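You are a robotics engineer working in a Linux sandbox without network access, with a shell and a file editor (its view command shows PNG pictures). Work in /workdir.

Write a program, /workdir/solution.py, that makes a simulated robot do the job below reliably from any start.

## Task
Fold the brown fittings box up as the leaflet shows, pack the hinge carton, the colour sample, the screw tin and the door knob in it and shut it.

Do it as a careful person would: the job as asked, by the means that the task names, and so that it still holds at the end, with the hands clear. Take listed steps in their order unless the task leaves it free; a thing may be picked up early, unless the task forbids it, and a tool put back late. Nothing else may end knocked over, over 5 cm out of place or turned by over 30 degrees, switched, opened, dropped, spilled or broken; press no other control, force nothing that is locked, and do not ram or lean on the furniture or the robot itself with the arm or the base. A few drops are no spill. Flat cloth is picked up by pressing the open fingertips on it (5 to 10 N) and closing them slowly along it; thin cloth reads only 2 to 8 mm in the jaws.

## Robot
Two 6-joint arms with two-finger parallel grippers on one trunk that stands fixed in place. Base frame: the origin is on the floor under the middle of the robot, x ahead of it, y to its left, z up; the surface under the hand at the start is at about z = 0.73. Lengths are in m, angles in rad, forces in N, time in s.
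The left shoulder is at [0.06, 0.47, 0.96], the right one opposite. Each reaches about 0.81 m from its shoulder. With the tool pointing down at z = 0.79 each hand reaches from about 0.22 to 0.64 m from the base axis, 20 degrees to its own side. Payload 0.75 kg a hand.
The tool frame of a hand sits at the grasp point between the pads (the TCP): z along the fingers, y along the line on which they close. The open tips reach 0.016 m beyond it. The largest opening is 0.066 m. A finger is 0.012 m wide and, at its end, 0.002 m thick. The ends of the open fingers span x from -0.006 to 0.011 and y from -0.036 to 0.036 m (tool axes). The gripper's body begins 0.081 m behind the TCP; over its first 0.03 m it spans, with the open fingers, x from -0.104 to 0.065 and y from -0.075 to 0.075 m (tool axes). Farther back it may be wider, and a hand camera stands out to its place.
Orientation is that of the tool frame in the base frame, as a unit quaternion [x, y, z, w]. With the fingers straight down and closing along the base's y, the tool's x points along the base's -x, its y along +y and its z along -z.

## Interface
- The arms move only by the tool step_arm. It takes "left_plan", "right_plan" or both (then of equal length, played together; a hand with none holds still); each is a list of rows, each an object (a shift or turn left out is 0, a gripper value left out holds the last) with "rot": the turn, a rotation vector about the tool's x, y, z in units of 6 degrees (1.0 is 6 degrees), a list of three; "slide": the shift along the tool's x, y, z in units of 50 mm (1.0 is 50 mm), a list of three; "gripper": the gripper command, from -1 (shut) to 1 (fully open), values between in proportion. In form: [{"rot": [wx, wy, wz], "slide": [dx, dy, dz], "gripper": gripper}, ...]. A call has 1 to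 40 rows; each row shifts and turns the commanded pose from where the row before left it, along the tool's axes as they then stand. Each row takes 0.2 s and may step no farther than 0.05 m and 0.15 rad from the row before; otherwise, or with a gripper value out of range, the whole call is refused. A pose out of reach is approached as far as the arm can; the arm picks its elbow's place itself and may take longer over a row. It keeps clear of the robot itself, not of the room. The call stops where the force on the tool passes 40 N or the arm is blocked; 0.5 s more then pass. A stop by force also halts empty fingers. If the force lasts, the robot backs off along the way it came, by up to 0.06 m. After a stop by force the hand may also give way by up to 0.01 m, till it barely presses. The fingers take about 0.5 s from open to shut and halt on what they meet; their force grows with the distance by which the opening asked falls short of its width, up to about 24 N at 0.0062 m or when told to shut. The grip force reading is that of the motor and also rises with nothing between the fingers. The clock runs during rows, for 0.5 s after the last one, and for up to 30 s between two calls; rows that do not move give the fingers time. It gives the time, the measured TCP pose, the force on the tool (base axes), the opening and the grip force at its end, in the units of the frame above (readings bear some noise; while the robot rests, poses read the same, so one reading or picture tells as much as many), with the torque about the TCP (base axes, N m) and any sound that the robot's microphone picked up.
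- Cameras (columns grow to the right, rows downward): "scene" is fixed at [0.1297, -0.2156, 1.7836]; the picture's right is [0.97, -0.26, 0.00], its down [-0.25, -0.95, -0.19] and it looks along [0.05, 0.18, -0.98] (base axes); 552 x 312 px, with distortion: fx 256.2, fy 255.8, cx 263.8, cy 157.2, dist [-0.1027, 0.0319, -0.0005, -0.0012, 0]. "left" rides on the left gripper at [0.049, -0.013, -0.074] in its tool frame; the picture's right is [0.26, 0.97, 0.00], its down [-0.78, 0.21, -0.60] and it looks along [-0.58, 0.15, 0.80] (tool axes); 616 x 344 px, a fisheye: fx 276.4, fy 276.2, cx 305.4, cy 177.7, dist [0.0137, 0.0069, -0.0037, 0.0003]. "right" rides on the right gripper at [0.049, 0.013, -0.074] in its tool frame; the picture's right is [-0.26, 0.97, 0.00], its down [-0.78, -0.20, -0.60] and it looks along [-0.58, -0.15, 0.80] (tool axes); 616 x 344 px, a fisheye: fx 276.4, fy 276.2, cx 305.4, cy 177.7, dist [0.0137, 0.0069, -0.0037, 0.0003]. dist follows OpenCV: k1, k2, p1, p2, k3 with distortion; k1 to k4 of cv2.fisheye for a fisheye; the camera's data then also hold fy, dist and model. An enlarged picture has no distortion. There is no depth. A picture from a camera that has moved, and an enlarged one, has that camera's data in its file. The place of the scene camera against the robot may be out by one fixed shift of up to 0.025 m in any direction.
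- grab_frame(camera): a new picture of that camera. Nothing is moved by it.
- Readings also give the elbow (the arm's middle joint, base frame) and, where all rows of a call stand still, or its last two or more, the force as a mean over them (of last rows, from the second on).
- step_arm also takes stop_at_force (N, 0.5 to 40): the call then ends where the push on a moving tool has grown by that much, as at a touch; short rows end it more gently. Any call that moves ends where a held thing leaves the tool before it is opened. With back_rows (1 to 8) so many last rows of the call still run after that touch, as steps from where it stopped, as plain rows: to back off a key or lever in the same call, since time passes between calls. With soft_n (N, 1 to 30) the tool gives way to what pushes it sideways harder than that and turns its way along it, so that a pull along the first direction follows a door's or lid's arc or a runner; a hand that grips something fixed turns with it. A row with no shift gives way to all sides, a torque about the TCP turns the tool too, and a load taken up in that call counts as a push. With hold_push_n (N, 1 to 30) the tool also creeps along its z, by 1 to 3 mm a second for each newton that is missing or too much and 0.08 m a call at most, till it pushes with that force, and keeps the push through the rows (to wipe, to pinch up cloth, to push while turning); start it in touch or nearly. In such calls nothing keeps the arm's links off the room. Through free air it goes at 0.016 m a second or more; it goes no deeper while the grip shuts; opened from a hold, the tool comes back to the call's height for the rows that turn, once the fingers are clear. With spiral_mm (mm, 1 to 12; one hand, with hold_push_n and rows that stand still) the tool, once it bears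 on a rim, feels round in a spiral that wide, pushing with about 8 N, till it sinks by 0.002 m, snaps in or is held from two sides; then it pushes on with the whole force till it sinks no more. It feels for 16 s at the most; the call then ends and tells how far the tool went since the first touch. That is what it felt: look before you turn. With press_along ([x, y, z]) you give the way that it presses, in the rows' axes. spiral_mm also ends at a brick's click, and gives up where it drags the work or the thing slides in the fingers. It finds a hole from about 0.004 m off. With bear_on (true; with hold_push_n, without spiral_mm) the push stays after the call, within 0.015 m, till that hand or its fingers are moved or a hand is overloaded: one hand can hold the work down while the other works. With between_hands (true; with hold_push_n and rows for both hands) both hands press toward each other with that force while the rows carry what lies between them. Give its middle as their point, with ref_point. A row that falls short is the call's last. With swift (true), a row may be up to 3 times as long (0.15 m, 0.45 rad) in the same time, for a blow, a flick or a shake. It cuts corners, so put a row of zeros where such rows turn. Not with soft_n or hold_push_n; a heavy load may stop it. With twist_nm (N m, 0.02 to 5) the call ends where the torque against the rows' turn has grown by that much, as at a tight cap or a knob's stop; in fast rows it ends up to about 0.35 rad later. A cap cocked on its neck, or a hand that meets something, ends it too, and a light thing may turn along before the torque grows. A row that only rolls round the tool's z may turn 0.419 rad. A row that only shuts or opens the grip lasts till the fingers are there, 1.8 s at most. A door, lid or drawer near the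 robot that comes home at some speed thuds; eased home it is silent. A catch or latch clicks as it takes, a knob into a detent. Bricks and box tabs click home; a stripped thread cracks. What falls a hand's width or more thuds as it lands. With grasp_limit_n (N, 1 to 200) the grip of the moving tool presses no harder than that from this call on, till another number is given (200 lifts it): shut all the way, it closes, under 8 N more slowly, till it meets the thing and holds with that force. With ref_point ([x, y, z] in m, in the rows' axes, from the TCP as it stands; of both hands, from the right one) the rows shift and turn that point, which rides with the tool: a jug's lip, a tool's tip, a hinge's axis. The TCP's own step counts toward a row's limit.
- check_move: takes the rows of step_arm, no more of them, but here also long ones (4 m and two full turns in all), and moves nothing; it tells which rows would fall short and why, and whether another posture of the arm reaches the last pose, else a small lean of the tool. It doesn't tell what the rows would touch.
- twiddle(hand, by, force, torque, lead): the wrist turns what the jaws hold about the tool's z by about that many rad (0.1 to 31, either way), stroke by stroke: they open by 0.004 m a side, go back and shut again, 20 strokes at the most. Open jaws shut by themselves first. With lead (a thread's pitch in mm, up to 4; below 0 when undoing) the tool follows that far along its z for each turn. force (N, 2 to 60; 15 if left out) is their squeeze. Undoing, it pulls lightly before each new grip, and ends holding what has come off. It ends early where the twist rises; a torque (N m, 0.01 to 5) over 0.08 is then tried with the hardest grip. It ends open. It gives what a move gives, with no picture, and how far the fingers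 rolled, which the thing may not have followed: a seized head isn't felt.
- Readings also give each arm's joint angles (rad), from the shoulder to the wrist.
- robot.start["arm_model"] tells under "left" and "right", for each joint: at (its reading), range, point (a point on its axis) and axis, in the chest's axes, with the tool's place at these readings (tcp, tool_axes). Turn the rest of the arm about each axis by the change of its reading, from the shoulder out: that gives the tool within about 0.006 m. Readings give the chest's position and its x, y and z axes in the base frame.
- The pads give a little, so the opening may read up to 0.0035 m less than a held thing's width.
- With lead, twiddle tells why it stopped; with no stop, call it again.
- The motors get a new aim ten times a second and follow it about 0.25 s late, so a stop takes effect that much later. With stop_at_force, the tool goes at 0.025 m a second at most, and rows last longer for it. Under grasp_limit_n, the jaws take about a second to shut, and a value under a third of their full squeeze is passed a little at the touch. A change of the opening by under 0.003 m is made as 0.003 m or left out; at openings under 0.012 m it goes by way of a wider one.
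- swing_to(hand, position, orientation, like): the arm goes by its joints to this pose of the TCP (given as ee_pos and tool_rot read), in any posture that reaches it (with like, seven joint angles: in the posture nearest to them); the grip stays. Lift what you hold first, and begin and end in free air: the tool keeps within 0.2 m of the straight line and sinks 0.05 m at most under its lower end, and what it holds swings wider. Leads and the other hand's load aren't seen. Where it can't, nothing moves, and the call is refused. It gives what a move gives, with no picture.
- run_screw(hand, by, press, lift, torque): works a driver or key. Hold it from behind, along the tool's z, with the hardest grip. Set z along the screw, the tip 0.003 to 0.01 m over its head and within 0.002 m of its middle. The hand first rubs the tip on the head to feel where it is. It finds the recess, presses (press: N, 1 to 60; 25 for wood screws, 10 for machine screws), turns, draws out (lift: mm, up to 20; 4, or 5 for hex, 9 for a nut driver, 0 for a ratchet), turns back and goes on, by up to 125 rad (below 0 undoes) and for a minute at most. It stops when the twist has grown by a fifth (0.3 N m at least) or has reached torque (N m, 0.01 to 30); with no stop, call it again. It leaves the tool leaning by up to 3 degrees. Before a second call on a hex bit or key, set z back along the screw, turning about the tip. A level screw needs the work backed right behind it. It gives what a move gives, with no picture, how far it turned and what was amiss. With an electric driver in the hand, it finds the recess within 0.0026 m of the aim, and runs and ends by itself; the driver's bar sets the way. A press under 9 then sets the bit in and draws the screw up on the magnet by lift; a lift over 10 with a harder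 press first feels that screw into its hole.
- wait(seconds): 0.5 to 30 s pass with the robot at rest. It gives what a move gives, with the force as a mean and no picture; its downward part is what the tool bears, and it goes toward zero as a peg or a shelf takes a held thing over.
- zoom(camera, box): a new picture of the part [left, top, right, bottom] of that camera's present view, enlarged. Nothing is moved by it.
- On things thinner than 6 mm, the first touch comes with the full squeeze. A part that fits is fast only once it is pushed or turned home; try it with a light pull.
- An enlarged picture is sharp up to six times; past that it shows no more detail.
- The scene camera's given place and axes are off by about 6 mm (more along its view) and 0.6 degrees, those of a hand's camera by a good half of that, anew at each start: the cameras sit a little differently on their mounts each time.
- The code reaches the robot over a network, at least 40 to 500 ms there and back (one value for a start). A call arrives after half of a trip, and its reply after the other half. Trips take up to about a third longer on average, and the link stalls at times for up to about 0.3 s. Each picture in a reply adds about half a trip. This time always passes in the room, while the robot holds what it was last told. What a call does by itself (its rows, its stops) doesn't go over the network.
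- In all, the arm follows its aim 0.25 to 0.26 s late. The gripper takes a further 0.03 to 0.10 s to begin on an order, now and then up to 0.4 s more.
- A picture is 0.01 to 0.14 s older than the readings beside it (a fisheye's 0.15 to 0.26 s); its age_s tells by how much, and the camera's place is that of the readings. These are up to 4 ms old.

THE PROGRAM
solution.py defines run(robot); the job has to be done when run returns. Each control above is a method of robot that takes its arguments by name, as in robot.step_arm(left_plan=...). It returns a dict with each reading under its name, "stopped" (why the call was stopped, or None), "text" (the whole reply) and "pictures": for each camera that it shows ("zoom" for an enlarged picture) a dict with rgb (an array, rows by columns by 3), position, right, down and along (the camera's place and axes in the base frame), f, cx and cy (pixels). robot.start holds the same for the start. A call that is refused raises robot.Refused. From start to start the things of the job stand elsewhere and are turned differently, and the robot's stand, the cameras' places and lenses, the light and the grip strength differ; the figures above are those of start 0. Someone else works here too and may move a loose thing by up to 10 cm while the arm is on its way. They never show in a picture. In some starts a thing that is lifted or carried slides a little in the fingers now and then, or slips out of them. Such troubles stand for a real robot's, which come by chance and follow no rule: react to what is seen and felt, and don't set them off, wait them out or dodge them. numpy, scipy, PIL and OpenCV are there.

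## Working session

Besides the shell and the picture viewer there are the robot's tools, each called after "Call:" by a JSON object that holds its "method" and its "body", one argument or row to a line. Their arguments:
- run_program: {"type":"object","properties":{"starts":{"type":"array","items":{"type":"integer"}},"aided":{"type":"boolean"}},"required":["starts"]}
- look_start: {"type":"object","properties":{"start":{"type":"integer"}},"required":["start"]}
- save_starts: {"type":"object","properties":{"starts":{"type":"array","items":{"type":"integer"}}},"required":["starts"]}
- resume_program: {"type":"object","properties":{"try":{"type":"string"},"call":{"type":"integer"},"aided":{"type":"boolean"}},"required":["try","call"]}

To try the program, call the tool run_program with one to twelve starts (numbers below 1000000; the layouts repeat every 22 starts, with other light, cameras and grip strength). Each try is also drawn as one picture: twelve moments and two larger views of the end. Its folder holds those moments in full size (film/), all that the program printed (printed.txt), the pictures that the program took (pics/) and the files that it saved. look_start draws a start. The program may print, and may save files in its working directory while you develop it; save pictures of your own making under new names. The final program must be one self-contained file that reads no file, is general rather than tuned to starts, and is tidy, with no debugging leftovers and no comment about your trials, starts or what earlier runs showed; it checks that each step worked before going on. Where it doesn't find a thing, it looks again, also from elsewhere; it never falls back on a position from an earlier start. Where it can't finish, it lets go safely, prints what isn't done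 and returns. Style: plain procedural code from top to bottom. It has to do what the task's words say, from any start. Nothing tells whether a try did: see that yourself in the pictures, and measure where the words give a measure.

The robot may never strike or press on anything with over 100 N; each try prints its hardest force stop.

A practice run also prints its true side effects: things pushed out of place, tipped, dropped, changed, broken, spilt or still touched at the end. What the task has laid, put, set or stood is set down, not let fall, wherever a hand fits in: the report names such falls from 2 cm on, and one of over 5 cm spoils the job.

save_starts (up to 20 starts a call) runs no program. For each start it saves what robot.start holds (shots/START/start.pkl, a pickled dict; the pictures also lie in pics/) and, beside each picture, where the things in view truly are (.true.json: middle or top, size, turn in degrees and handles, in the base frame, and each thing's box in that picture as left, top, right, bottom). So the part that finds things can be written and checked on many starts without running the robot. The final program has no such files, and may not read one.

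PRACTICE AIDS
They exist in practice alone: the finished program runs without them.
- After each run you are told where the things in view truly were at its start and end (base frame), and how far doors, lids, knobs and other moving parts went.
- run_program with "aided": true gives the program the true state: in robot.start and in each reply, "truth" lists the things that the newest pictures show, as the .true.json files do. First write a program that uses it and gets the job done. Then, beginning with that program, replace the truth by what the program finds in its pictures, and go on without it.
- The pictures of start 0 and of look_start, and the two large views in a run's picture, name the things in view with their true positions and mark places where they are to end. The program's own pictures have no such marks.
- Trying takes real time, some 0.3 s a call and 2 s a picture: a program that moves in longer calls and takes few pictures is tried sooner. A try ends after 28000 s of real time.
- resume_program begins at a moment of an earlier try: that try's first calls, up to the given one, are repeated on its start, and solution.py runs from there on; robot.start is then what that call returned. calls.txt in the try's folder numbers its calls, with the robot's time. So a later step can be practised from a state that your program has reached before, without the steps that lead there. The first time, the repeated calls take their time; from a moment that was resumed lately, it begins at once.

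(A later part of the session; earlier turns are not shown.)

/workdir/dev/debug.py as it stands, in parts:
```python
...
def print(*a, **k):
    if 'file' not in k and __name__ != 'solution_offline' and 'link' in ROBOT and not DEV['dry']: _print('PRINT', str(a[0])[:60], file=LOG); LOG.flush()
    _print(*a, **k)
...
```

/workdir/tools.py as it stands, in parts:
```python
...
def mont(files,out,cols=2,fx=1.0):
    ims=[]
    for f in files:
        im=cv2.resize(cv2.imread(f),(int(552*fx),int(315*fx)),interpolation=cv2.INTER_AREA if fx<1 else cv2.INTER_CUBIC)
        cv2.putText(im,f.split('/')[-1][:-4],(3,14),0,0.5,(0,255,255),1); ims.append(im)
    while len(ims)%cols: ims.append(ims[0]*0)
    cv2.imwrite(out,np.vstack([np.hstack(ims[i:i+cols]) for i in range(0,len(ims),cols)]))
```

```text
truly, at the end (base frame, m): brown fittings box middle [0.391, -0.045, 0.731], turned -1.0 degrees; brown fittings box inside top [0.391, -0.043, 0.733], turned -1.0 degrees; brown fittings box wall top middle [0.389, -0.129, 0.783], turned to 86.0 degrees (shut 90.0, open 0.0); brown fittings box back wall middle [0.392, 0.043, 0.757], turned to 87.7 degrees (shut 90.0, open 0.0); brown fittings box front wall middle [0.389, -0.132, 0.757], turned to 89.5 degrees (shut 90.0, open 0.0); brown fittings box inner wall middle [0.389, -0.125, 0.758], turned to 93.2 degrees (shut 90.0, open 0.0); brown fittings box left back ear middle [0.329, 0.039, 0.757], turned to 89.5 degrees (shut 90.0, open 0.0); brown fittings box lid flap middle [0.389, -0.12, 0.755], turned to 85.1 degrees (shut 90.0, open 0.0); brown fittings box lid middle [0.391, -0.038, 0.779], turned to 94.6 degrees (shut 90.0, open 0.0); concealed hinge middle [0.325, -0.515, 0.752], turned -90.0 degrees; hinge holder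 middle [0.383, -0.515, 0.742], turned -90.0 degrees; brown fittings box left lid wing middle [0.305, -0.039, 0.759], turned to 93.3 degrees (shut 90.0, open 0.0); concealed hinge middle [0.445, -0.515, 0.752], turned -90.0 degrees; brown fittings box left side middle [0.299, -0.044, 0.757], turned to 89.8 degrees (shut 90.0, open 0.0); brown fittings box right lid wing middle [0.475, -0.042, 0.759], turned to 97.5 degrees (shut 90.0, open 0.0); brown fittings box right side middle [0.482, -0.046, 0.757], turned to 90.6 degrees (shut 90.0, open 0.0)
truly, parts that move: brown fittings box left back ear turns from 90 (shut) to 0 (open) degrees: 0 at the start, -39.4 to 150 on the way, 89.5 at the end; brown fittings box back wall turns from 90 (shut) to 0 (open) degrees: -0 at the start, -4 to 90.5 on the way, 87.7 at the end; brown fittings box left lid wing turns from 90 (shut) to 0 (open) degrees: 0 at the start, 0 to 158.6 on the way, 93.3 at the end; brown fittings box left side turns from 90 (shut) to 0 (open) degrees: 0 at the start, 0 to 149.4 on the way, 89.8 at the end; brown fittings box lid turns from 90 (shut) to 0 (open) degrees: 0 at the start, -7.5 to 94.6 on the way, 94.6 at the end; brown fittings box right back ear turns from 90 (shut) to 0 (open) degrees: 0 at the start, -47.1 to 150.9 on the way, 89.5 at the end; brown fittings box left front ear turns from 90 (shut) to 0 (open) degrees: -0 at the start, -39.4 to 149.8 on the way, 89.6 at the end; brown fittings box right lid wing turns from 90 (shut) to 0 (open) degrees: 0 at the start, -0.3 to 163.5 on the way, 97.5 at the end

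start 126: the program ran to its end; ended at 1422 s after 605 calls; force stops 0; side effects: none; picture: runs/082_start126/film.png
truly, at the start (base frame, m): brown fittings box middle [0.444, 0.048, 0.731], turned 179.0 degrees; hinge carton middle [0.316, -0.281, 0.741], turned -166.0 degrees; brown fittings box inside top [0.444, 0.046, 0.733], turned 179.0 degrees; colour sample middle [0.359, -0.386, 0.739], turned 152.0 degrees; screw tin middle [0.326, 0.383, 0.74], turned -176.0 degrees; door knob middle [0.423, 0.372, 0.741], turned -70.0 degrees; brown fittings box right front ear middle [0.328, 0.161, 0.731], turned to -0.0 degrees (shut 90.0, open 0.0); brown fittings box right back ear middle [0.326, -0.063, 0.731], turned to 0.0 degrees (shut 90.0, open 0.0); brown fittings box wall top middle [0.445, 0.189, 0.731], turned to -0.0 degrees (shut 90.0, open 0.0); brown fittings box front wall middle [0.445, 0.16, 0.731], turned to -0.0 degrees (shut 90.0, open 0.0); brown fittings box inner wall middle [0.445, 0.217, 0.731], turned to -0.0 degrees (shut 90.0, open 0.0); brown fittings box right lid wing middle [0.335, -0.174, 0.731], turned to 0.0 degrees (shut 90.0, open 0.0); brown fittings box back wall middle [0.443, -0.065, 0.731], turned to -0.0 degrees (shut 90.0, open 0.0); brown fittings box lid middle [0.442, -0.172, 0.731], turned to 0.0 degrees (shut 90.0, open 0.0); brown fittings box right side middle [0.327, 0.049, 0.731], turned to 0.0 degrees (shut 90.0, open 0.0); brown fittings box left front ear middle [0.562, 0.159, 0.731], turned to -0.0 degrees (shut 90.0, open 0.0)
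truly, at the end (base frame, m): brown fittings box wall top middle [0.394, 0.136, 0.783], turned to 83.8 degrees (shut 90.0, open 0.0); brown fittings box front wall middle [0.394, 0.14, 0.757], turned to 89.5 degrees (shut 90.0, open 0.0); brown fittings box back wall middle [0.392, -0.035, 0.757], turned to 87.9 degrees (shut 90.0, open 0.0); brown fittings box inner wall middle [0.394, 0.132, 0.758], turned to 95.4 degrees (shut 90.0, open 0.0); brown fittings box lid middle [0.393, 0.046, 0.78], turned to 93.9 degrees (shut 90.0, open 0.0); brown fittings box right lid wing middle [0.307, 0.05, 0.76], turned to 93.8 degrees (shut 90.0, open 0.0); brown fittings box right side middle [0.301, 0.054, 0.757], turned to 89.5 degrees (shut 90.0, open 0.0); brown fittings box left side middle [0.484, 0.051, 0.757], turned to 90.9 degrees (shut 90.0, open 0.0); leaflet middle [0.745, -0.117, 0.863], turned -105.0 degrees
truly, parts that move: brown fittings box right front ear turns from 90 (shut) to 0 (open) degrees: -0 at the start, -40.2 to 150.1 on the way, 89.6 at the end; brown fittings box right back ear turns from 90 (shut) to 0 (open) degrees: 0 at the start, -40.2 to 150.1 on the way, 89.5 at the end; brown fittings box wall top turns from 90 (shut) to 0 (open) degrees: -0 at the start, -0 to 97.9 on the way, 83.8 at the end; brown fittings box front wall turns from 90 (shut) to 0 (open) degrees: -0 at the start, -0 to 90.5 on the way, 89.5 at the end; brown fittings box inner wall turns from 90 (shut) to 0 (open) degrees: -0 at the start, -0 to 110.3 on the way, 95.4 at the end; brown fittings box right lid wing turns from 90 (shut) to 0 (open) degrees: 0 at the start, -0.5 to 157.5 on the way, 93.8 at the end; brown fittings box back wall turns from 90 (shut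) to 0 (open) degrees: -0 at the start, -1 to 90.5 on the way, 87.9 at the end; brown fittings box lid turns from 90 (shut) to 0 (open) degrees: 0 at the start, -9.1 to 93.9 on the way, 93.9 at the end
the near side does not come up; looking again
the box is not to be seen; looking again

start 127: the program ran to its end; ended at 1080 s after 527 calls; force stops 0; side effects: none; picture: runs/082_start127/film.png
truly, at the start (base frame, m): brown fittings box middle [0.45, 0.001, 0.731], turned 2.0 degrees; hinge carton middle [0.543, -0.343, 0.741], turned -22.0 degrees; brown fittings box inside top [0.45, 0.002, 0.733], turned 2.0 degrees; colour sample middle [0.399, -0.352, 0.739], turned -62.0 degrees; screw tin middle [0.363, 0.417, 0.74], turned 93.0 degrees; door knob middle [0.479, 0.399, 0.741], turned -15.0 degrees; brown fittings box lid middle [0.442, 0.22, 0.731], turned to 0.0 degrees (shut 90.0, open 0.0); brown fittings box left lid wing middle [0.335, 0.219, 0.731], turned to 0.0 degrees (shut 90.0, open 0.0); brown fittings box lid flap middle [0.438, 0.322, 0.731], turned to 0.0 degrees (shut 90.0, open 0.0); brown fittings box back wall middle [0.446, 0.113, 0.731], turned to -0.0 degrees (shut 90.0, open 0.0); brown fittings box left back ear middle [0.329, 0.108, 0.731], turned to 0.0 degrees (shut 90.0, open 0.0); brown fittings box right lid wing middle [0.548, 0.227, 0.731], turned to 0.0 degrees (shut 90.0, open 0.0); brown fittings box left front ear middle [0.338, -0.116, 0.731], turned to -0.0 degrees (shut 90.0, open 0.0); brown fittings box right back ear middle [0.563, 0.117, 0.731], turned to 0.0 degrees (shut 90.0, open 0.0); brown fittings box left side middle [0.333, -0.004, 0.731], turned to 0.0 degrees (shut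 90.0, open 0.0); brown fittings box front wall middle [0.455, -0.111, 0.731], turned to -0.0 degrees (shut 90.0, open 0.0)
truly, at the end (base frame, m): brown fittings box wall top middle [0.397, -0.128, 0.783], turned to 84.3 degrees (shut 90.0, open 0.0); brown fittings box front wall middle [0.397, -0.131, 0.757], turned to 89.5 degrees (shut 90.0, open 0.0); brown fittings box back wall middle [0.405, 0.043, 0.757], turned to 87.6 degrees (shut 90.0, open 0.0); brown fittings box inner wall middle [0.398, -0.124, 0.758], turned to 94.9 degrees (shut 90.0, open 0.0); brown fittings box left back ear middle [0.342, 0.042, 0.757], turned to 89.5 degrees (shut 90.0, open 0.0); brown fittings box lid flap middle [0.398, -0.119, 0.756], turned to 85.5 degrees (shut 90.0, open 0.0); brown fittings box lid middle [0.401, -0.037, 0.78], turned to 94.3 degrees (shut 90.0, open 0.0); brown fittings box left lid wing middle [0.314, -0.036, 0.76], turned to 89.2 degrees (shut 90.0, open 0.0); brown fittings box left side middle [0.31, -0.04, 0.757], turned to 90.0 degrees (shut 90.0, open 0.0); brown fittings box right lid wing middle [0.488, -0.044, 0.76], turned to 91.5 degrees (shut 90.0, open 0.0); brown fittings box right side middle [0.492, -0.048, 0.757], turned to 91.0 degrees (shut 90.0, open 0.0); concealed hinge middle [0.425, -0.565, 0.752], turned -90.0 degrees; hinge holder middle [0.483, -0.565, 0.742], turned -90.0 degrees; concealed hinge middle [0.545, -0.565, 0.752], turned -90.0 degrees; leaflet middle [0.749, 0.108, 0.863], turned -95.0 degrees
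truly, parts that move: brown fittings box lid turns from 90 (shut) to 0 (open) degrees: 0 at the start, -9.9 to 94.3 on the way, 94.3 at the end; brown fittings box left lid wing turns from 90 (shut) to 0 (open) degrees: 0 at the start, 0 to 153.7 on the way, 89.2 at the end; brown fittings box lid flap turns from 90 (shut) to 0 (open) degrees: 0 at the start, -18.6 to 112.8 on the way, 85.5 at the end; brown fittings box back wall turns from 90 (shut) to 0 (open) degrees: -0 at the start, -1 to 90.5 on the way, 87.6 at the end; brown fittings box left back ear turns from 90 (shut) to 0 (open) degrees: 0 at the start, -48.5 to 149.4 on the way, 89.5 at the end; brown fittings box right lid wing turns from 90 (shut) to 0 (open) degrees: 0 at the start, -0.6 to 157.4 on the way, 91.5 at the end; brown fittings box left front ear turns from 90 (shut) to 0 (open) degrees: -0 at the start, -48.5 to 150.1 on the way, 89.6 at the end; brown fittings box right back ear turns from 90 (shut) to 0 (open) degrees: 0 at the start, -56.9 to 152 on the way, 89.5 at the end

start 128: the program ran to its end; ended at 1132 s after 550 calls; force stops 0; side effects: none; picture: runs/082_start128/film.png
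truly, at the start (base frame, m): brown fittings box middle [0.389, -0.012, 0.731], turned -178.0 degrees; hinge carton middle [0.282, -0.553, 0.741], turned 124.0 degrees; brown fittings box inside top [0.389, -0.014, 0.733], turned -178.0 degrees; colour sample middle [0.344, -0.447, 0.739], turned 98.0 degrees; screw tin middle [0.621, 0.158, 0.74], turned -161.0 degrees; door knob middle [0.352, 0.238, 0.741], turned -169.0 degrees; brown fittings box front wall middle [0.386, 0.1, 0.731], turned to -0.0 degrees (shut 90.0, open 0.0); brown fittings box wall top middle [0.385, 0.129, 0.731], turned to -0.0 degrees (shut 90.0, open 0.0); brown fittings box right front ear middle [0.269, 0.097, 0.731], turned to -0.0 degrees (shut 90.0, open 0.0); brown fittings box right side middle [0.272, -0.016, 0.731], turned to 0.0 degrees (shut 90.0, open 0.0); brown fittings box inner wall middle [0.384, 0.157, 0.731], turned to -0.0 degrees (shut 90.0, open 0.0); brown fittings box lid flap middle [0.399, -0.334, 0.731], turned to 0.0 degrees (shut 90.0, open 0.0); brown fittings box left front ear middle [0.503, 0.104, 0.731], turned to -0.0 degrees (shut 90.0, open 0.0); brown fittings box left side middle [0.506, -0.008, 0.731], turned to 0.0 degrees (shut 90.0, open 0.0); brown fittings box back wall middle [0.393, -0.124, 0.731], turned to -0.0 degrees (shut 90.0, open 0.0); brown fittings box right back ear middle [0.276, -0.127, 0.731], turned to 0.0 degrees (shut 90.0, open 0.0)
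truly, at the end (base frame, m): brown fittings box wall top middle [0.393, 0.143, 0.783], turned to 84.4 degrees (shut 90.0, open 0.0); brown fittings box front wall middle [0.393, 0.146, 0.757], turned to 89.5 degrees (shut 90.0, open 0.0); brown fittings box back wall middle [0.395, -0.029, 0.757], turned to 87.7 degrees (shut 90.0, open 0.0); brown fittings box inner wall middle [0.393, 0.139, 0.758], turned to 94.7 degrees (shut 90.0, open 0.0); brown fittings box right back ear middle [0.332, -0.025, 0.757], turned to 89.5 degrees (shut 90.0, open 0.0); brown fittings box lid flap middle [0.394, 0.134, 0.756], turned to 85.5 degrees (shut 90.0, open 0.0); brown fittings box lid middle [0.395, 0.052, 0.78], turned to 94.2 degrees (shut 90.0, open 0.0); brown fittings box right lid wing middle [0.308, 0.054, 0.76], turned to 92.4 degrees (shut 90.0, open 0.0); brown fittings box right side middle [0.303, 0.058, 0.757], turned to 89.9 degrees (shut 90.0, open 0.0); brown fittings box left lid wing middle [0.479, 0.056, 0.76], turned to 97.2 degrees (shut 90.0, open 0.0); brown fittings box left side middle [0.485, 0.06, 0.757], turned to 91.0 degrees (shut 90.0, open 0.0); leaflet middle [0.729, -0.166, 0.863], turned -97.0 degrees
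truly, parts that move: brown fittings box front wall turns from 90 (shut) to 0 (open) degrees: -0 at the start, -0 to 90.5 on the way, 89.5 at the end; brown fittings box wall top turns from 90 (shut) to 0 (open) degrees: -0 at the start, -0 to 98.1 on the way, 84.4 at the end; brown fittings box right front ear turns from 90 (shut) to 0 (open) degrees: -0 at the start, -38.5 to 150.6 on the way, 89.6 at the end; brown fittings box right side turns from 90 (shut) to 0 (open) degrees: 0 at the start, 0 to 149.3 on the way, 89.9 at the end; brown fittings box inner wall turns from 90 (shut) to 0 (open) degrees: -0 at the start, -0 to 110.1 on the way, 94.7 at the end; brown fittings box lid flap turns from 90 (shut) to 0 (open) degrees: 0 at the start, -19.7 to 107.7 on the way, 85.5 at the end; brown fittings box left front ear turns from 90 (shut) to 0 (open) degrees: -0 at the start, -72.1 to 150.1 on the way, 89.6 at the end; brown fittings box left side turns from 90 (shut) to 0 (open) degrees: 0 at the start, 0 to 159.3 on the way, 91 at the end
the hinge carton slipped out of the fingers; looking again
the screw tin slipped out of the fingers; looking again

start 129: the program ran to its end; ended at 1202 s after 602 calls; force stops 0; side effects: none; picture: runs/082_start129/film.png
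truly, at the start (base frame, m): brown fittings box middle [0.435, 0.098, 0.731], turned -175.0 degrees; hinge carton middle [0.612, -0.325, 0.741], turned 136.0 degrees; brown fittings box inside top [0.436, 0.097, 0.733], turned -175.0 degrees; colour sample middle [0.377, -0.427, 0.739], turned -26.0 degrees; screw tin middle [0.292, 0.348, 0.74], turned -79.0 degrees; door knob middle [0.602, 0.325, 0.741], turned 171.0 degrees; brown fittings box right lid wing middle [0.35, -0.133, 0.731], turned to 0.0 degrees (shut 90.0, open 0.0); brown fittings box lid middle [0.456, -0.12, 0.731], turned to 0.0 degrees (shut 90.0, open 0.0); brown fittings box lid flap middle [0.466, -0.222, 0.731], turned to 0.0 degrees (shut 90.0, open 0.0); brown fittings box right back ear middle [0.329, -0.024, 0.731], turned to 0.0 degrees (shut 90.0, open 0.0); brown fittings box back wall middle [0.446, -0.014, 0.731], turned to -0.0 degrees (shut 90.0, open 0.0); brown fittings box left lid wing middle [0.563, -0.113, 0.731], turned to 0.0 degrees (shut 90.0, open 0.0); brown fittings box right front ear middle [0.308, 0.199, 0.731], turned to -0.0 degrees (shut 90.0, open 0.0); brown fittings box right side middle [0.319, 0.087, 0.731], turned to 0.0 degrees (shut 90.0, open 0.0); brown fittings box left back ear middle [0.562, -0.002, 0.731], turned to 0.0 degrees (shut 90.0, open 0.0); brown fittings box front wall middle [0.425, 0.21, 0.731], turned to -0.0 degrees (shut 90.0, open 0.0)
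truly, at the end (base frame, m): brown fittings box middle [0.391, 0.049, 0.731], turned -176.0 degrees; brown fittings box inside top [0.391, 0.047, 0.733], turned -176.0 degrees; brown fittings box wall top middle [0.386, 0.132, 0.783], turned to 85.6 degrees (shut 90.0, open 0.0); brown fittings box back wall middle [0.397, -0.039, 0.757], turned to 87.7 degrees (shut 90.0, open 0.0); brown fittings box front wall middle [0.386, 0.135, 0.757], turned to 89.5 degrees (shut 90.0, open 0.0); brown fittings box inner wall middle [0.386, 0.128, 0.758], turned to 93.6 degrees (shut 90.0, open 0.0); brown fittings box right back ear middle [0.333, -0.039, 0.757], turned to 89.5 degrees (shut 90.0, open 0.0); brown fittings box lid flap middle [0.387, 0.124, 0.755], turned to 85.2 degrees (shut 90.0, open 0.0); brown fittings box lid middle [0.392, 0.042, 0.779], turned to 94.6 degrees (shut 90.0, open 0.0); brown fittings box right lid wing middle [0.306, 0.039, 0.759], turned to 95.2 degrees (shut 90.0, open 0.0); brown fittings box right side middle [0.3, 0.043, 0.757], turned to 89.9 degrees (shut 90.0, open 0.0); brown fittings box left lid wing middle [0.476, 0.049, 0.759], turned to 97.6 degrees (shut 90.0, open 0.0); brown fittings box left side middle [0.483, 0.054, 0.757], turned to 89.9 degrees (shut 90.0, open 0.0); concealed hinge middle [0.375, -0.565, 0.752], turned -90.0 degrees; hinge holder middle [0.433, -0.565, 0.742], turned -90.0 degrees; concealed hinge middle [0.495, -0.565, 0.752], turned -90.0 degrees
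truly, parts that move: brown fittings box right lid wing turns from 90 (shut) to 0 (open) degrees: 0 at the start, 0 to 159.4 on the way, 95.2 at the end; brown fittings box lid turns from 90 (shut) to 0 (open) degrees: 0 at the start, -9.9 to 94.6 on the way, 94.6 at the end; brown fittings box lid flap turns from 90 (shut) to 0 (open) degrees: 0 at the start, -18.5 to 116.4 on the way, 85.2 at the end; brown fittings box right back ear turns from 90 (shut) to 0 (open) degrees: 0 at the start, -44.1 to 149.7 on the way, 89.5 at the end; brown fittings box back wall turns from 90 (shut) to 0 (open) degrees: -0 at the start, -1.1 to 90.5 on the way, 87.7 at the end; brown fittings box left lid wing turns from 90 (shut) to 0 (open) degrees: 0 at the start, 0 to 162.3 on the way, 97.6 at the end; brown fittings box right front ear turns from 90 (shut) to 0 (open) degrees: -0 at the start, -44.1 to 149.8 on the way, 89.6 at the end; brown fittings box right side turns from 90 (shut) to 0 (open) degrees: 0 at the start, 0 to 150.6 on the way, 89.9 at the end
the near side does not come up; looking again

start 130: the program ran to its end; ended at 1235 s after 564 calls; force stops 0; side effects: none; picture: runs/082_start130/film.png
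truly, at the start (base frame, m): brown fittings box middle [0.449, 0.007, 0.731], turned -163.0 degrees; hinge carton middle [0.446, -0.473, 0.741], turned 98.0 degrees; brown fittings box inside top [0.449, 0.006, 0.733], turned -163.0 degrees; colour sample middle [0.29, -0.23, 0.739], turned 146.0 degrees; screw tin middle [0.32, 0.297, 0.74], turned -141.0 degrees; door knob middle [0.407, 0.303, 0.741], turned 1.0 degrees; brown fittings box right back ear middle [0.369, -0.134, 0.731], turned to 0.0 degrees (shut 90.0, open 0.0); brown fittings box right front ear middle [0.304, 0.08, 0.731], turned to -0.0 degrees (shut 90.0, open 0.0); brown fittings box right side middle [0.337, -0.027, 0.731], turned to 0.0 degrees (shut 90.0, open 0.0); brown fittings box front wall middle [0.416, 0.115, 0.731], turned to -0.0 degrees (shut 90.0, open 0.0); brown fittings box right lid wing middle [0.412, -0.237, 0.731], turned to 0.0 degrees (shut 90.0, open 0.0); brown fittings box wall top middle [0.407, 0.142, 0.731], turned to -0.0 degrees (shut 90.0, open 0.0); brown fittings box inner wall middle [0.399, 0.169, 0.731], turned to -0.0 degrees (shut 90.0, open 0.0); brown fittings box back wall middle [0.482, -0.1, 0.731], turned to -0.0 degrees (shut 90.0, open 0.0); brown fittings box lid middle [0.513, -0.202, 0.731], turned to 0.0 degrees (shut 90.0, open 0.0); brown fittings box left front ear middle [0.528, 0.149, 0.731], turned to -0.0 degrees (shut 90.0, open 0.0)
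truly, at the end (base frame, m): brown fittings box wall top middle [0.385, 0.129, 0.783], turned to 84.5 degrees (shut 90.0, open 0.0); brown fittings box front wall middle [0.385, 0.132, 0.757], turned to 89.5 degrees (shut 90.0, open 0.0); brown fittings box back wall middle [0.394, -0.042, 0.757], turned to 87.7 degrees (shut 90.0, open 0.0); brown fittings box inner wall middle [0.385, 0.125, 0.758], turned to 94.6 degrees (shut 90.0, open 0.0); brown fittings box lid flap middle [0.386, 0.12, 0.756], turned to 85.5 degrees (shut 90.0, open 0.0); brown fittings box right back ear middle [0.331, -0.041, 0.757], turned to 89.5 degrees (shut 90.0, open 0.0); brown fittings box lid middle [0.39, 0.038, 0.78], turned to 94.2 degrees (shut 90.0, open 0.0); brown fittings box right lid wing middle [0.305, 0.036, 0.76], turned to 96.8 degrees (shut 90.0, open 0.0); brown fittings box right side middle [0.298, 0.04, 0.757], turned to 89.7 degrees (shut 90.0, open 0.0); brown fittings box left lid wing middle [0.473, 0.045, 0.76], turned to 100.8 degrees (shut 90.0, open 0.0); brown fittings box left side middle [0.48, 0.05, 0.757], turned to 91.3 degrees (shut 90.0, open 0.0); leaflet middle [0.722, 0.104, 0.863], turned -92.0 degrees; concealed hinge middle [0.325, -0.615, 0.752], turned -90.0 degrees; concealed hinge middle [0.445, -0.615, 0.752], turned -90.0 degrees; hinge holder middle [0.383, -0.615, 0.742], turned -90.0 degrees
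truly, parts that move: brown fittings box right back ear turns from 90 (shut) to 0 (open) degrees: 0 at the start, -39.6 to 149.1 on the way, 89.5 at the end; brown fittings box right front ear turns from 90 (shut) to 0 (open) degrees: -0 at the start, -39.7 to 150.5 on the way, 89.6 at the end; brown fittings box right side turns from 90 (shut) to 0 (open) degrees: 0 at the start, 0 to 149.6 on the way, 89.7 at the end; brown fittings box front wall turns from 90 (shut) to 0 (open) degrees: -0 at the start, -0 to 90.5 on the way, 89.5 at the end; brown fittings box right lid wing turns from 90 (shut) to 0 (open) degrees: 0 at the start, 0 to 163.7 on the way, 96.8 at the end; brown fittings box wall top turns from 90 (shut) to 0 (open) degrees: -0 at the start, -0 to 97.7 on the way, 84.5 at the end; brown fittings box inner wall turns from 90 (shut) to 0 (open) degrees: -0 at the start, -0 to 109 on the way, 94.6 at the end; brown fittings box back wall turns from 90 (shut) to 0 (open) degrees: -0 at the start, -1.3 to 90.5 on the way, 87.7 at the end

start 131: the program ran to its end; ended at 1167 s after 520 calls; force stops 0; side effects: kit sample was dropped, not set down; colour sample was let fall 6 cm into its place; picture: runs/082_start131/film.png
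truly, at the start (base frame, m): brown fittings box middle [0.427, -0.13, 0.731], turned 11.0 degrees; hinge carton middle [0.299, -0.424, 0.741], turned 60.0 degrees; brown fittings box inside top [0.427, -0.128, 0.733], turned 11.0 degrees; colour sample middle [0.492, -0.596, 0.739], turned 87.0 degrees; screw tin middle [0.382, 0.292, 0.74], turned -176.0 degrees; door knob middle [0.24, 0.009, 0.741], turned 127.0 degrees; brown fittings box left back ear middle [0.291, -0.042, 0.731], turned to 0.0 degrees (shut 90.0, open 0.0); brown fittings box left lid wing middle [0.28, 0.068, 0.731], turned to 0.0 degrees (shut 90.0, open 0.0); brown fittings box back wall middle [0.405, -0.019, 0.731], turned to -0.0 degrees (shut 90.0, open 0.0); brown fittings box left side middle [0.312, -0.152, 0.731], turned to 0.0 degrees (shut 90.0, open 0.0); brown fittings box lid middle [0.385, 0.086, 0.731], turned to 0.0 degrees (shut 90.0, open 0.0); brown fittings box lid flap middle [0.365, 0.186, 0.731], turned to 0.0 degrees (shut 90.0, open 0.0); brown fittings box right back ear middle [0.52, 0.002, 0.731], turned to 0.0 degrees (shut 90.0, open 0.0); brown fittings box right lid wing middle [0.489, 0.109, 0.731], turned to 0.0 degrees (shut 90.0, open 0.0); brown fittings box left front ear middle [0.334, -0.262, 0.731], turned to -0.0 degrees (shut 90.0, open 0.0); brown fittings box inner wall middle [0.459, -0.296, 0.731], turned to -0.0 degrees (shut 90.0, open 0.0)
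truly, at the end (base frame, m): brown fittings box middle [0.401, -0.047, 0.731], turned -1.0 degrees; hinge carton middle [0.437, -0.073, 0.744], turned 88.0 degrees; brown fittings box inside top [0.401, -0.045, 0.733], turned -1.0 degrees; colour sample middle [0.509, -0.571, 0.752], turned 165.0 degrees; screw tin middle [0.519, 0.314, 0.74], turned 174.0 degrees; door knob middle [0.243, 0.273, 0.741], turned 127.0 degrees; brown fittings box left lid wing middle [0.318, 0.147, 0.82], turned to 88.7 degrees (shut 90.0, open 0.0); brown fittings box lid flap middle [0.407, 0.221, 0.865], turned to 61.6 degrees (shut 90.0, open 0.0); brown fittings box left front ear middle [0.336, -0.129, 0.757], turned to 89.6 degrees (shut 90.0, open 0.0); brown fittings box left side middle [0.309, -0.044, 0.757], turned to 89.9 degrees (shut 90.0, open 0.0); brown fittings box wall top middle [0.398, -0.13, 0.783], turned to 86.4 degrees (shut 90.0, open 0.0); brown fittings box lid middle [0.406, 0.153, 0.801], turned to -0.7 degrees (shut 90.0, open 0.0); brown fittings box left back ear middle [0.34, 0.038, 0.757], turned to 89.4 degrees (shut 90.0, open 0.0); brown fittings box front wall middle [0.398, -0.134, 0.757], turned to 89.5 degrees (shut 90.0, open 0.0); brown fittings box inner wall middle [0.399, -0.126, 0.758], turned to 92.8 degrees (shut 90.0, open 0.0)
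truly, parts that move: brown fittings box left back ear turns from 90 (shut) to 0 (open) degrees: 0 at the start, -39.7 to 150.6 on the way, 89.4 at the end; brown fittings box left lid wing turns from 90 (shut) to 0 (open) degrees: 0 at the start, -0.9 to 150.4 on the way, 88.7 at the end; brown fittings box back wall turns from 90 (shut) to 0 (open) degrees: -0 at the start, -2.2 to 34.6 on the way, 32.1 at the end; brown fittings box left side turns from 90 (shut) to 0 (open) degrees: 0 at the start, 0 to 149.5 on the way, 89.9 at the end; brown fittings box lid turns from 90 (shut) to 0 (open) degrees: 0 at the start, -9.2 to 12.6 on the way, -0.7 at the end; brown fittings box lid flap turns from 90 (shut) to 0 (open) degrees: 0 at the start, -20 to 105.1 on the way, 61.6 at the end; brown fittings box right back ear turns from 90 (shut) to 0 (open) degrees: 0 at the start, -56 to 151.5 on the way, 89.7 at the end; brown fittings box right lid wing turns from 90 (shut) to 0 (open) degrees: 0 at the start, 0 to 160.2 on the way, 93.8 at the end
the colour sample slipped out of the fingers; looking again
Not done: not to be found: colour sample.
```

```bash
cd /workdir; ls runs/082_start131 runs/082_start131/film; ls runs/082_start131/pics | tail -30; tail -40 runs/082_start131/calls.txt | cut -c1-150
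```

```text
runs/082_start131:
calls.txt
film
film.png
pics
printed.txt
solution.py

runs/082_start131/film:
00_0s.png
01_35s.png
02_70s.png
03_129s.png
04_192s.png
05_274s.png
06_379s.png
07_528s.png
08_688s.png
09_861s.png
10_1012s.png
11_1167s.png
528_left.json
528_left.png
529_right.json
529_right.png
532_right.json
532_right.png
534_right.json
534_right.png
548_zoom.json
548_zoom.png
549_zoom.json
549_zoom.png
550_zoom.json
550_zoom.png
552_left.json
552_left.png
555_left.json
555_left.png
558_left.json
558_left.png
561_left.json
561_left.png
565_right.json
565_right.png
568_right.json
568_right.png
571_right.json
571_right.png
574_right.json
574_right.png
481 1060.2 s step_arm
482 1061.7 s step_arm
483 1065.5 s step_arm
484 1067.0 s step_arm
485 1068.4 s step_arm
486 1076.8 s step_arm
487 1077.9 s step_arm
488 1079.5 s step_arm
489 1081.3 s step_arm
490 1085.5 s step_arm
491 1085.7 s zoom
492 1087.0 s zoom
493 1088.3 s zoom
494 1093.9 s step_arm
495 1094.1 s grab_frame
496 1099.0 s step_arm
497 1103.6 s step_arm
498 1103.9 s grab_frame
499 1108.9 s step_arm
500 1111.8 s step_arm
501 1112.1 s grab_frame
502 1115.4 s step_arm
503 1120.0 s step_arm
504 1120.2 s grab_frame
505 1125.1 s step_arm
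506 1128.1 s step_arm
507 1128.4 s grab_frame
508 1131.7 s step_arm
509 1136.2 s step_arm
510 1136.5 s grab_frame
511 1141.4 s step_arm
512 1146.3 s step_arm
513 1146.6 s grab_frame
514 1151.9 s step_arm
515 1156.7 s step_arm
516 1157.0 s grab_frame
517 1162.1 s step_arm
518 1163.4 s step_arm
519 1164.8 s step_arm
520 1166.6 s step_arm
```

View /workdir/runs/082_start131/film.png

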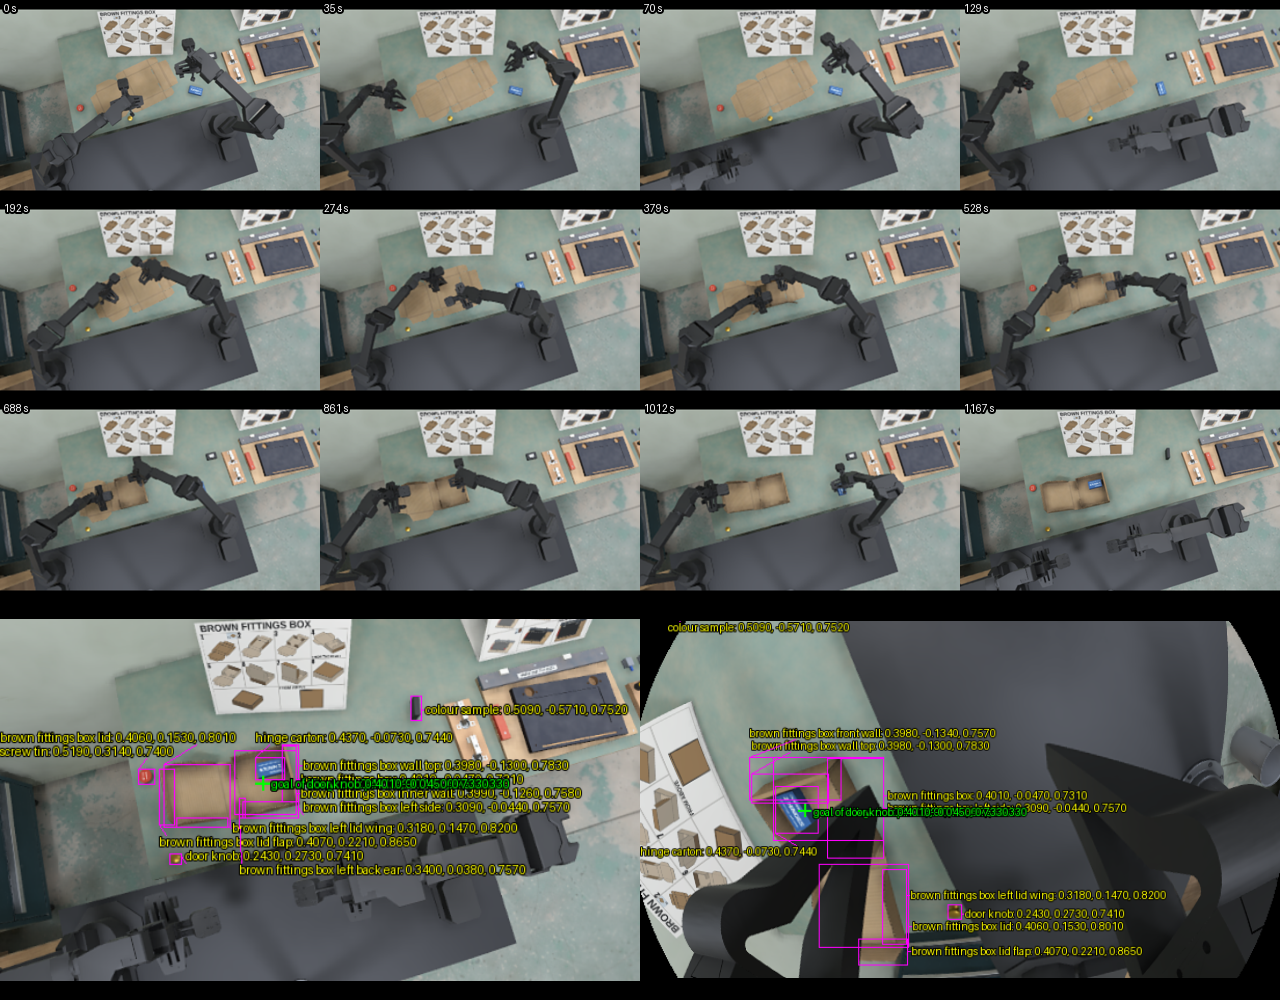

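```bash
cd /workdir; cat m.py; sed -n 462,482p runs/082_start131/calls.txt; ls runs/082_start131/pics | grep png | tail -22 | tr '\n' ' '; cat runs/082_start131/printed.txt; python3 m.py runs/082_start131/pics/{527_zoom,532_right,534_right,548_zoom,549_zoom,571_right}.png
```

```text
import sys,glob,os
from tools import *
run=sorted(glob.glob('runs/*'))[-1] if not os.path.isdir('runs/'+sys.argv[1]) else 'runs/'+sys.argv[1]
a=[x for x in sys.argv[1:] if not os.path.isdir('runs/'+x)]
f=sorted(glob.glob(run+'/pics/*.png'),key=lambda s:int(os.path.basename(s).split('_')[0])); f=[x for x in f if not os.path.basename(x).startswith('000')]
f=eval('f['+a[0]+']'); cols=int(a[1]) if len(a)>1 else 3; fx=float(a[2]) if len(a)>2 else 0.9
mont(f,'view/a.png',cols,fx); print(run,len(f))
462 1026.6 s step_arm
463 1027.6 s step_arm
464 1028.5 s step_arm
465 1030.1 s step_arm
466 1033.8 s step_arm
467 1036.2 s step_arm
468 1036.5 s grab_frame
469 1037.9 s step_arm
470 1041.5 s step_arm
471 1041.8 s zoom
472 1042.2 s grab_frame
473 1042.6 s grab_frame
474 1051.7 s step_arm
475 1053.6 s step_arm
476 1053.9 s grab_frame
477 1056.1 s step_arm
478 1056.4 s grab_frame
479 1058.2 s step_arm
480 1059.2 s step_arm
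481 1060.2 s step_arm
482 1061.7 s step_arm
502_zoom.png 503_left.png 504_right.png 506_right.png 508_right.png 524_right.png 527_zoom.png 528_left.png 529_right.png 532_right.png 534_right.png 548_zoom.png 549_zoom.png 550_zoom.png 552_left.png 555_left.png 558_left.png 561_left.png 565_right.png 568_right.png 571_right.png 574_right.png the colour sample slipped out of the fingers; looking again
Not done: not to be found: colour sample.Traceback (most recent call last):
  File "/workdir/m.py", line 6, in <module>
    f=eval('f['+a[0]+']'); cols=int(a[1]) if len(a)>1 else 3; fx=float(a[2]) if len(a)>2 else 0.9
  File "<string>", line 1
    f[runs/082_start131/pics/527_zoom.png]
              ^
SyntaxError: invalid decimal literal
```

```bash
cd /workdir; python3 m.py 082_start131 -13:-9 2 1.0
```

```text
runs/082_start131 4
```

View /workdir/view/a.png

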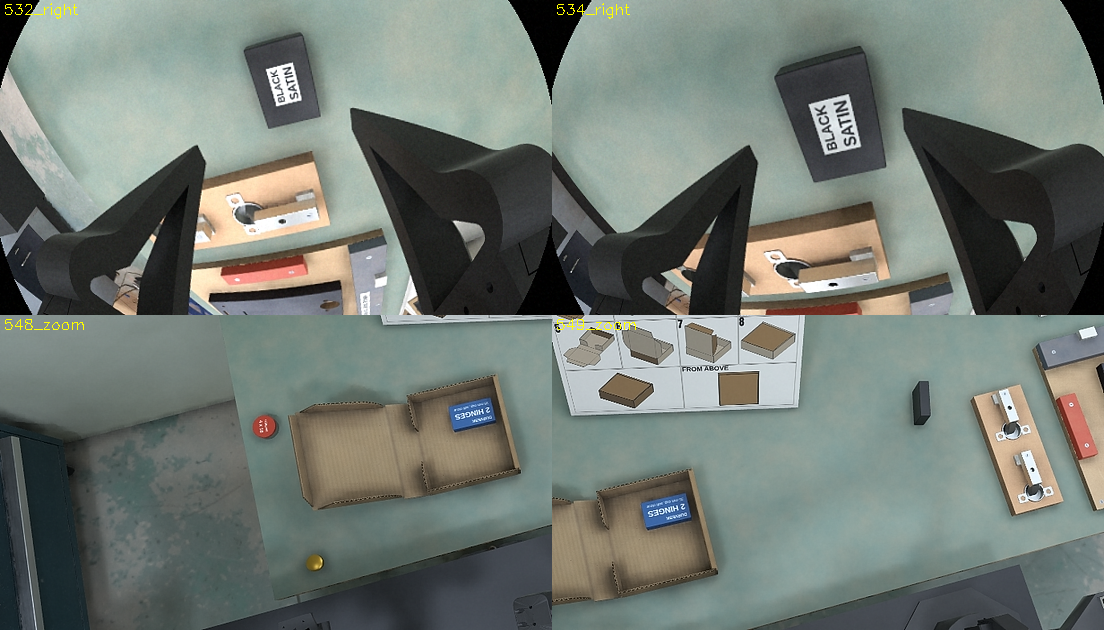

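```bash
cd /workdir; grep -l -i "slipped" runs/*/printed.txt runs/*/log.txt 2>/dev/null; python3 - <<'P'
import json,glob,os
for run in ['082_start128']:
    f=sorted(glob.glob('runs/%s/pics/*.png'%run),key=lambda s:int(os.path.basename(s).split('_')[0]))
    print([os.path.basename(x)[:-4] for x in f[-62:]])
P
awk 'NR>=405 && NR<=500{printf "%s:%s%s ", $1,$2,($4=="step_arm"?"":"/"$4)}' runs/082_start128/calls.txt
```

```text
runs/067_start22/printed.txt
runs/071_start61/printed.txt
runs/078_start110/printed.txt
runs/082_start128/printed.txt
runs/082_start131/printed.txt
runs/067_start22/log.txt
runs/071_start61/log.txt
runs/078_start110/log.txt
['388_left', '389_right', '395_zoom', '396_right', '404_zoom', '405_right', '413_zoom', '414_left', '415_right', '417_zoom', '418_left', '419_right', '432_zoom', '433_left', '434_right', '437_right', '439_right', '451_zoom', '452_zoom', '454_right', '456_right', '470_right', '473_zoom', '474_left', '475_right', '477_right', '479_right', '493_right', '496_zoom', '497_left', '498_right', '500_zoom', '502_left', '504_left', '506_left', '517_zoom', '519_zoom', '521_left', '524_left', '526_left', '539_left', '542_left', '544_left', '555_left', '558_zoom', '559_left', '560_right', '562_left', '564_left', '575_left', '578_zoom', '579_left', '580_right', '582_zoom', '583_left', '584_right', '591_zoom', '592_left', '593_right', '604_zoom', '605_left', '606_right']
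405:864.0/grab_frame 406:865.5 407:866.3 408:867.7 409:870.7 410:872.9 411:881.3 412:882.4 413:883.2 414:884.0 415:885.4 416:889.0 417:891.2 418:891.3/grab_frame 419:892.6 420:899.8 421:900.0/zoom 422:900.1/grab_frame 423:900.3/grab_frame 424:904.1 425:904.2/grab_frame 426:906.3 427:906.4/grab_frame 428:908.1 429:908.9 430:910.3 431:913.5 432:915.8 433:923.6 434:924.6 435:925.4 436:926.2 437:927.7 438:930.9 439:933.1 440:933.2/grab_frame 441:934.6 442:938.1 443:938.2/zoom 444:938.3/grab_frame 445:938.5/grab_frame 446:942.6 447:942.7/zoom 448:946.6 449:946.7/grab_frame 450:951.1 451:951.2/grab_frame 452:952.7 453:952.8/grab_frame 454:953.9 455:954.7 456:956.1 457:959.5 458:961.6 459:962.4 460:963.4 461:965.7 462:967.3 463:972.8 464:972.9/zoom 465:974.3 466:974.4/zoom 467:978.3 468:978.4/grab_frame 469:982.8 470:982.9/grab_frame 471:984.4 472:984.5/grab_frame 473:985.6 474:987.0 475:990.2 476:991.8 477:996.6 478:997.7 479:998.5 480:999.3 481:1000.1 482:1001.5 483:1005.2 484:1007.6 485:1007.7/grab_frame 486:1008.6 487:1015.3 488:1015.4/grab_frame 489:1016.9 490:1017.0/grab_frame 491:1018.1 492:1019.6 493:1022.8 494:1024.2 495:1028.4 496:1029.4 497:1030.9 498:1034.9 499:1037.1 500:1037.2/grab_frame 
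```

```bash
cd /workdir; for r in 067_start22 071_start61 078_start110; do echo $r; grep -B5 -A6 "slipped" runs/$r/log.txt | cut -c1-140; done; python3 - <<'P'
from tools import *
mont(['runs/082_start128/pics/%s.png'%n for n in ('439_right','452_zoom','454_right','506_left','517_zoom','524_left','578_zoom','580_right','604_zoom')],'view/a.png',3,0.7)
P
```

```text
067_start22
   spot hinge carton right [422.   17.2] err [ 4.  -1.8] -1
#450 t1005 look box 387 44 90.5 err 4.0 -2.4 -0.5 
>> pack_coloursample call 450 t1005
   spot colour sample right [ 262. -366.] err [ 3. -2.] 0
   spot colour sample right [ 262. -366.] err [ 3. -2.] 0
PRINT the colour sample slipped out of the fingers; looking again
   spot colour sample scene [ 256. -362.] err [2. 1.] 1
>> pack_coloursample call 465 t1032
   spot colour sample right [ 256. -365.] err [ 2. -2.] -2
   spot colour sample right [ 256. -365.] err [ 2. -2.] -2
   spot colour sample right [353.3  15.3] err [ 4.3 -0.7] 1
#486 t1074 look box 388 44 90.4 err 4.4 -3.2 -0.6 
071_start61
   spot hinge carton right [ 499. -325.] err [-1.  0.] 0
   spot hinge carton right [ 325. -441.] err [-3. -1.] 1
>> park_hingecarton call 95 t205
   spot hinge carton right [ 326. -440.] err [-2.  0.] 1
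   spot hinge carton right [ 326. -440.] err [-2.  0.] 1
PRINT the hinge carton slipped out of the fingers; looking again
   spot hinge carton right [ 326. -436.] err [-2.  1.] 0
>> park_hingecarton call 137 t307
   spot hinge carton right [ 326. -437.] err [-2.  0.] 0
   spot hinge carton right [ 326. -438.] err [-2. -1.] 0
   spot hinge carton right [ 326. -440.] err [-4.  0.] 0
>> park_hingecarton call 156 t339
078_start110
#436 t851 look box 396 41 92.6 err 2.5 -3.2 -0.4 flap=0(-5.5)
#450 t891 look box 394 41 92.8 err 2.2 -3.6 -0.2 bw=30(29.3) flap=66(60.8)
>> pack_hingecarton call 450 t891
   spot hinge carton right [ 385. -385.] err [ 2. -2.] 1
   spot hinge carton right [ 385. -385.] err [ 2. -2.] -2
PRINT the hinge carton slipped out of the fingers; looking again
   spot hinge carton scene [ 383. -385.] err [ 2. -2.] -1
>> pack_hingecarton call 465 t919
   spot hinge carton right [ 384. -385.] err [ 3. -2.] -1
   spot hinge carton right [ 383. -385.] err [ 2. -2.] -1
   spot hinge carton right [432.4  19.2] err [ 4.4 -2.8] 0
#487 t961 look box 395 43 92.8 err 2.3 -3.5 -0.2 
```

View /workdir/view/a.png

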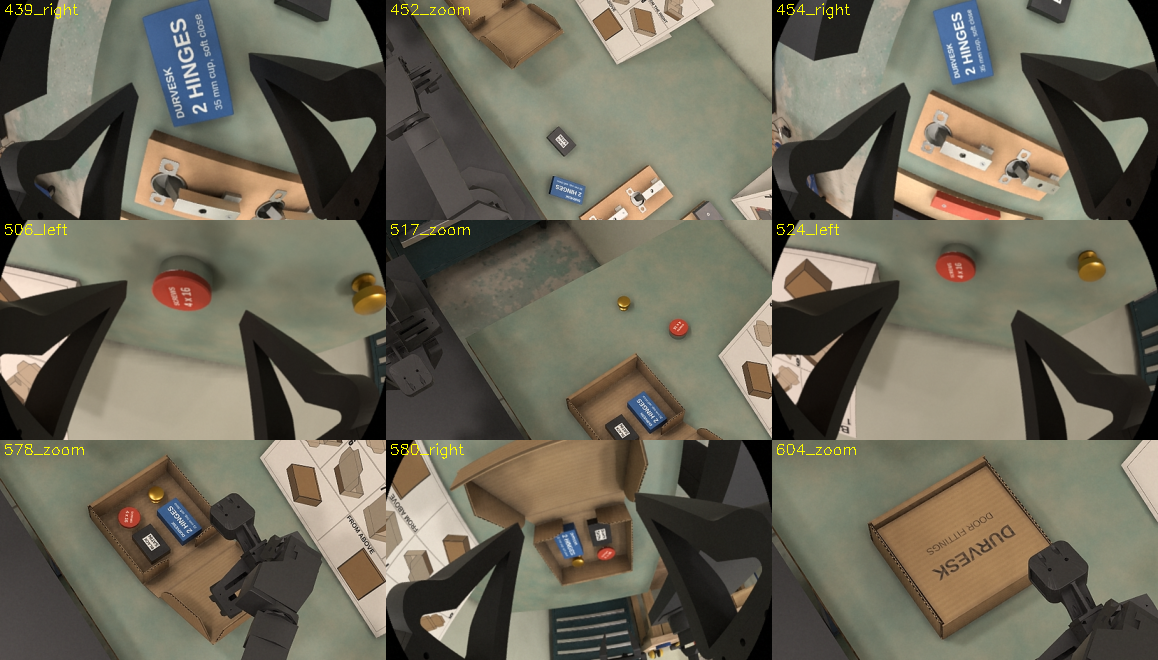

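```bash
cd /workdir; for r in 121 126 129; do python3 - $r <<'P'
import sys,glob,os
f=sorted(glob.glob('runs/082_start%s/pics/*.png'%sys.argv[1]),key=lambda s:int(os.path.basename(s).split('_')[0]))
print(sys.argv[1],' '.join(os.path.basename(x)[:-4].replace('_zoom','z').replace('_left','l').replace('_right','r') for x in f[18:85]))
P
done
```

```text
121 030r 033l 034r 036z 039z 040z 042z 045l 047l 049l 056z 059z 060l 061r 070z 071l 072r 074z 075l 076r 088z 089l 101z 102l 111z 112l 121z 122l 133z 134l 140z 141l 142r 144z 145l 146r 154z 155l 156r 159z 160l 161r 172z 173l 191z 192l 193r 195z 196l 197r 211z 212l 229z 230l 231r 233z 234l 235r 248z 249l 250r 252z 253l 254r 268z 269l 270r
126 032r 035l 036r 039z 041z 042z 045z 047r 050r 053r 070r 074z 076l 079l 081l 097l 101z 103l 106l 108l 123l 126z 128l 129r 137z 138l 139r 141z 142l 144r 155z 156l 167z 168l 179z 180l 190z 191l 199z 200l 206z 207l 208r 210z 211l 212r 232z 233l 234r 236z 237l 238r 251z 252l 261z 262l 283z 284l 285r 287z 288l 289r 302z 303l 304r 307z 308l
129 030r 033l 034r 037z 039z 040z 043z 045l 048l 050l 068l 072z 073l 074r 083z 084l 085r 087z 088l 089r 103z 104l 116z 117l 129z 130l 138z 139l 150z 151l 157z 158l 159r 162z 163l 164r 180z 181l 182r 185z 186l 187r 205z 206l 207r 209z 210l 211r 225z 226l 239z 240l 241r 243z 244l 245r 258z 259l 278z 279l 280r 282z 283l 284r 299z 300l 301r
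```

```bash
cd /workdir; python3 - <<'P'
from tools import *
mont(['runs/082_start129/pics/%s.png'%n for n in ('087_zoom','103_zoom','116_zoom','150_zoom','088_left','104_left','117_left','151_left','157_zoom','162_zoom','180_zoom','181_left')],'view/a.png',4,0.62)
P
```

```text
(no output)
```

View /workdir/view/a.png

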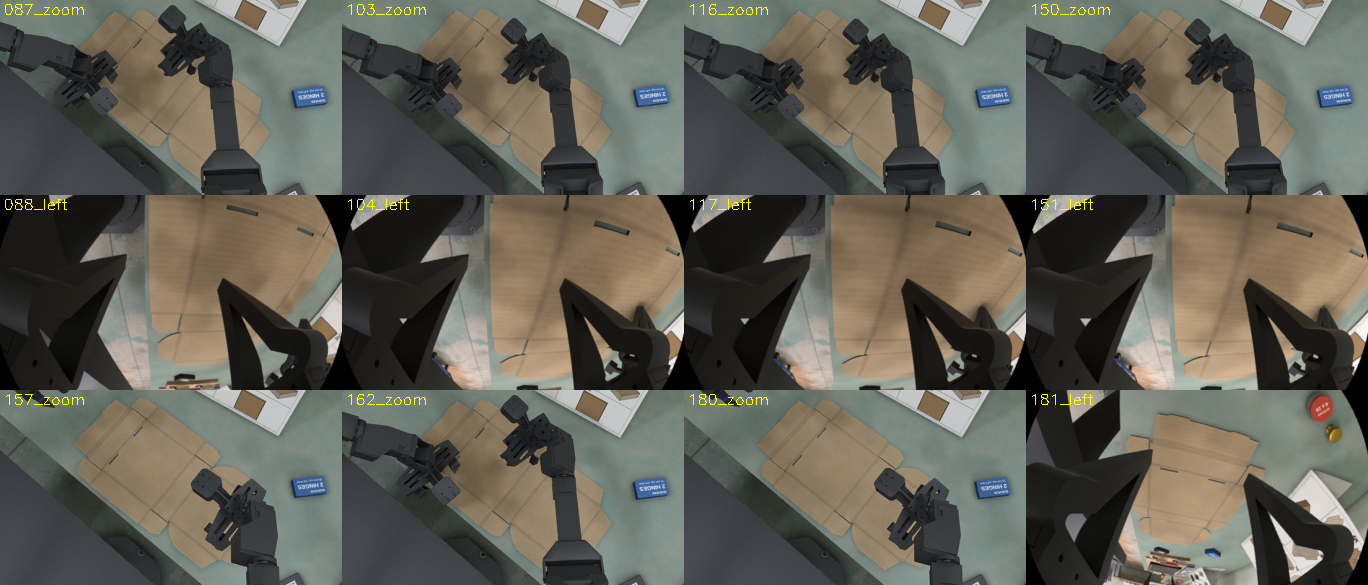

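```bash
cd /workdir; python3 - <<'P'
from tools import *
mont(['runs/082_start129/pics/%s.png'%n for n in ('088_left','104_left','139_left','151_left','084_left','158_left')],'view/a.png',2,1.0)
P
```

```text
(no output)
```

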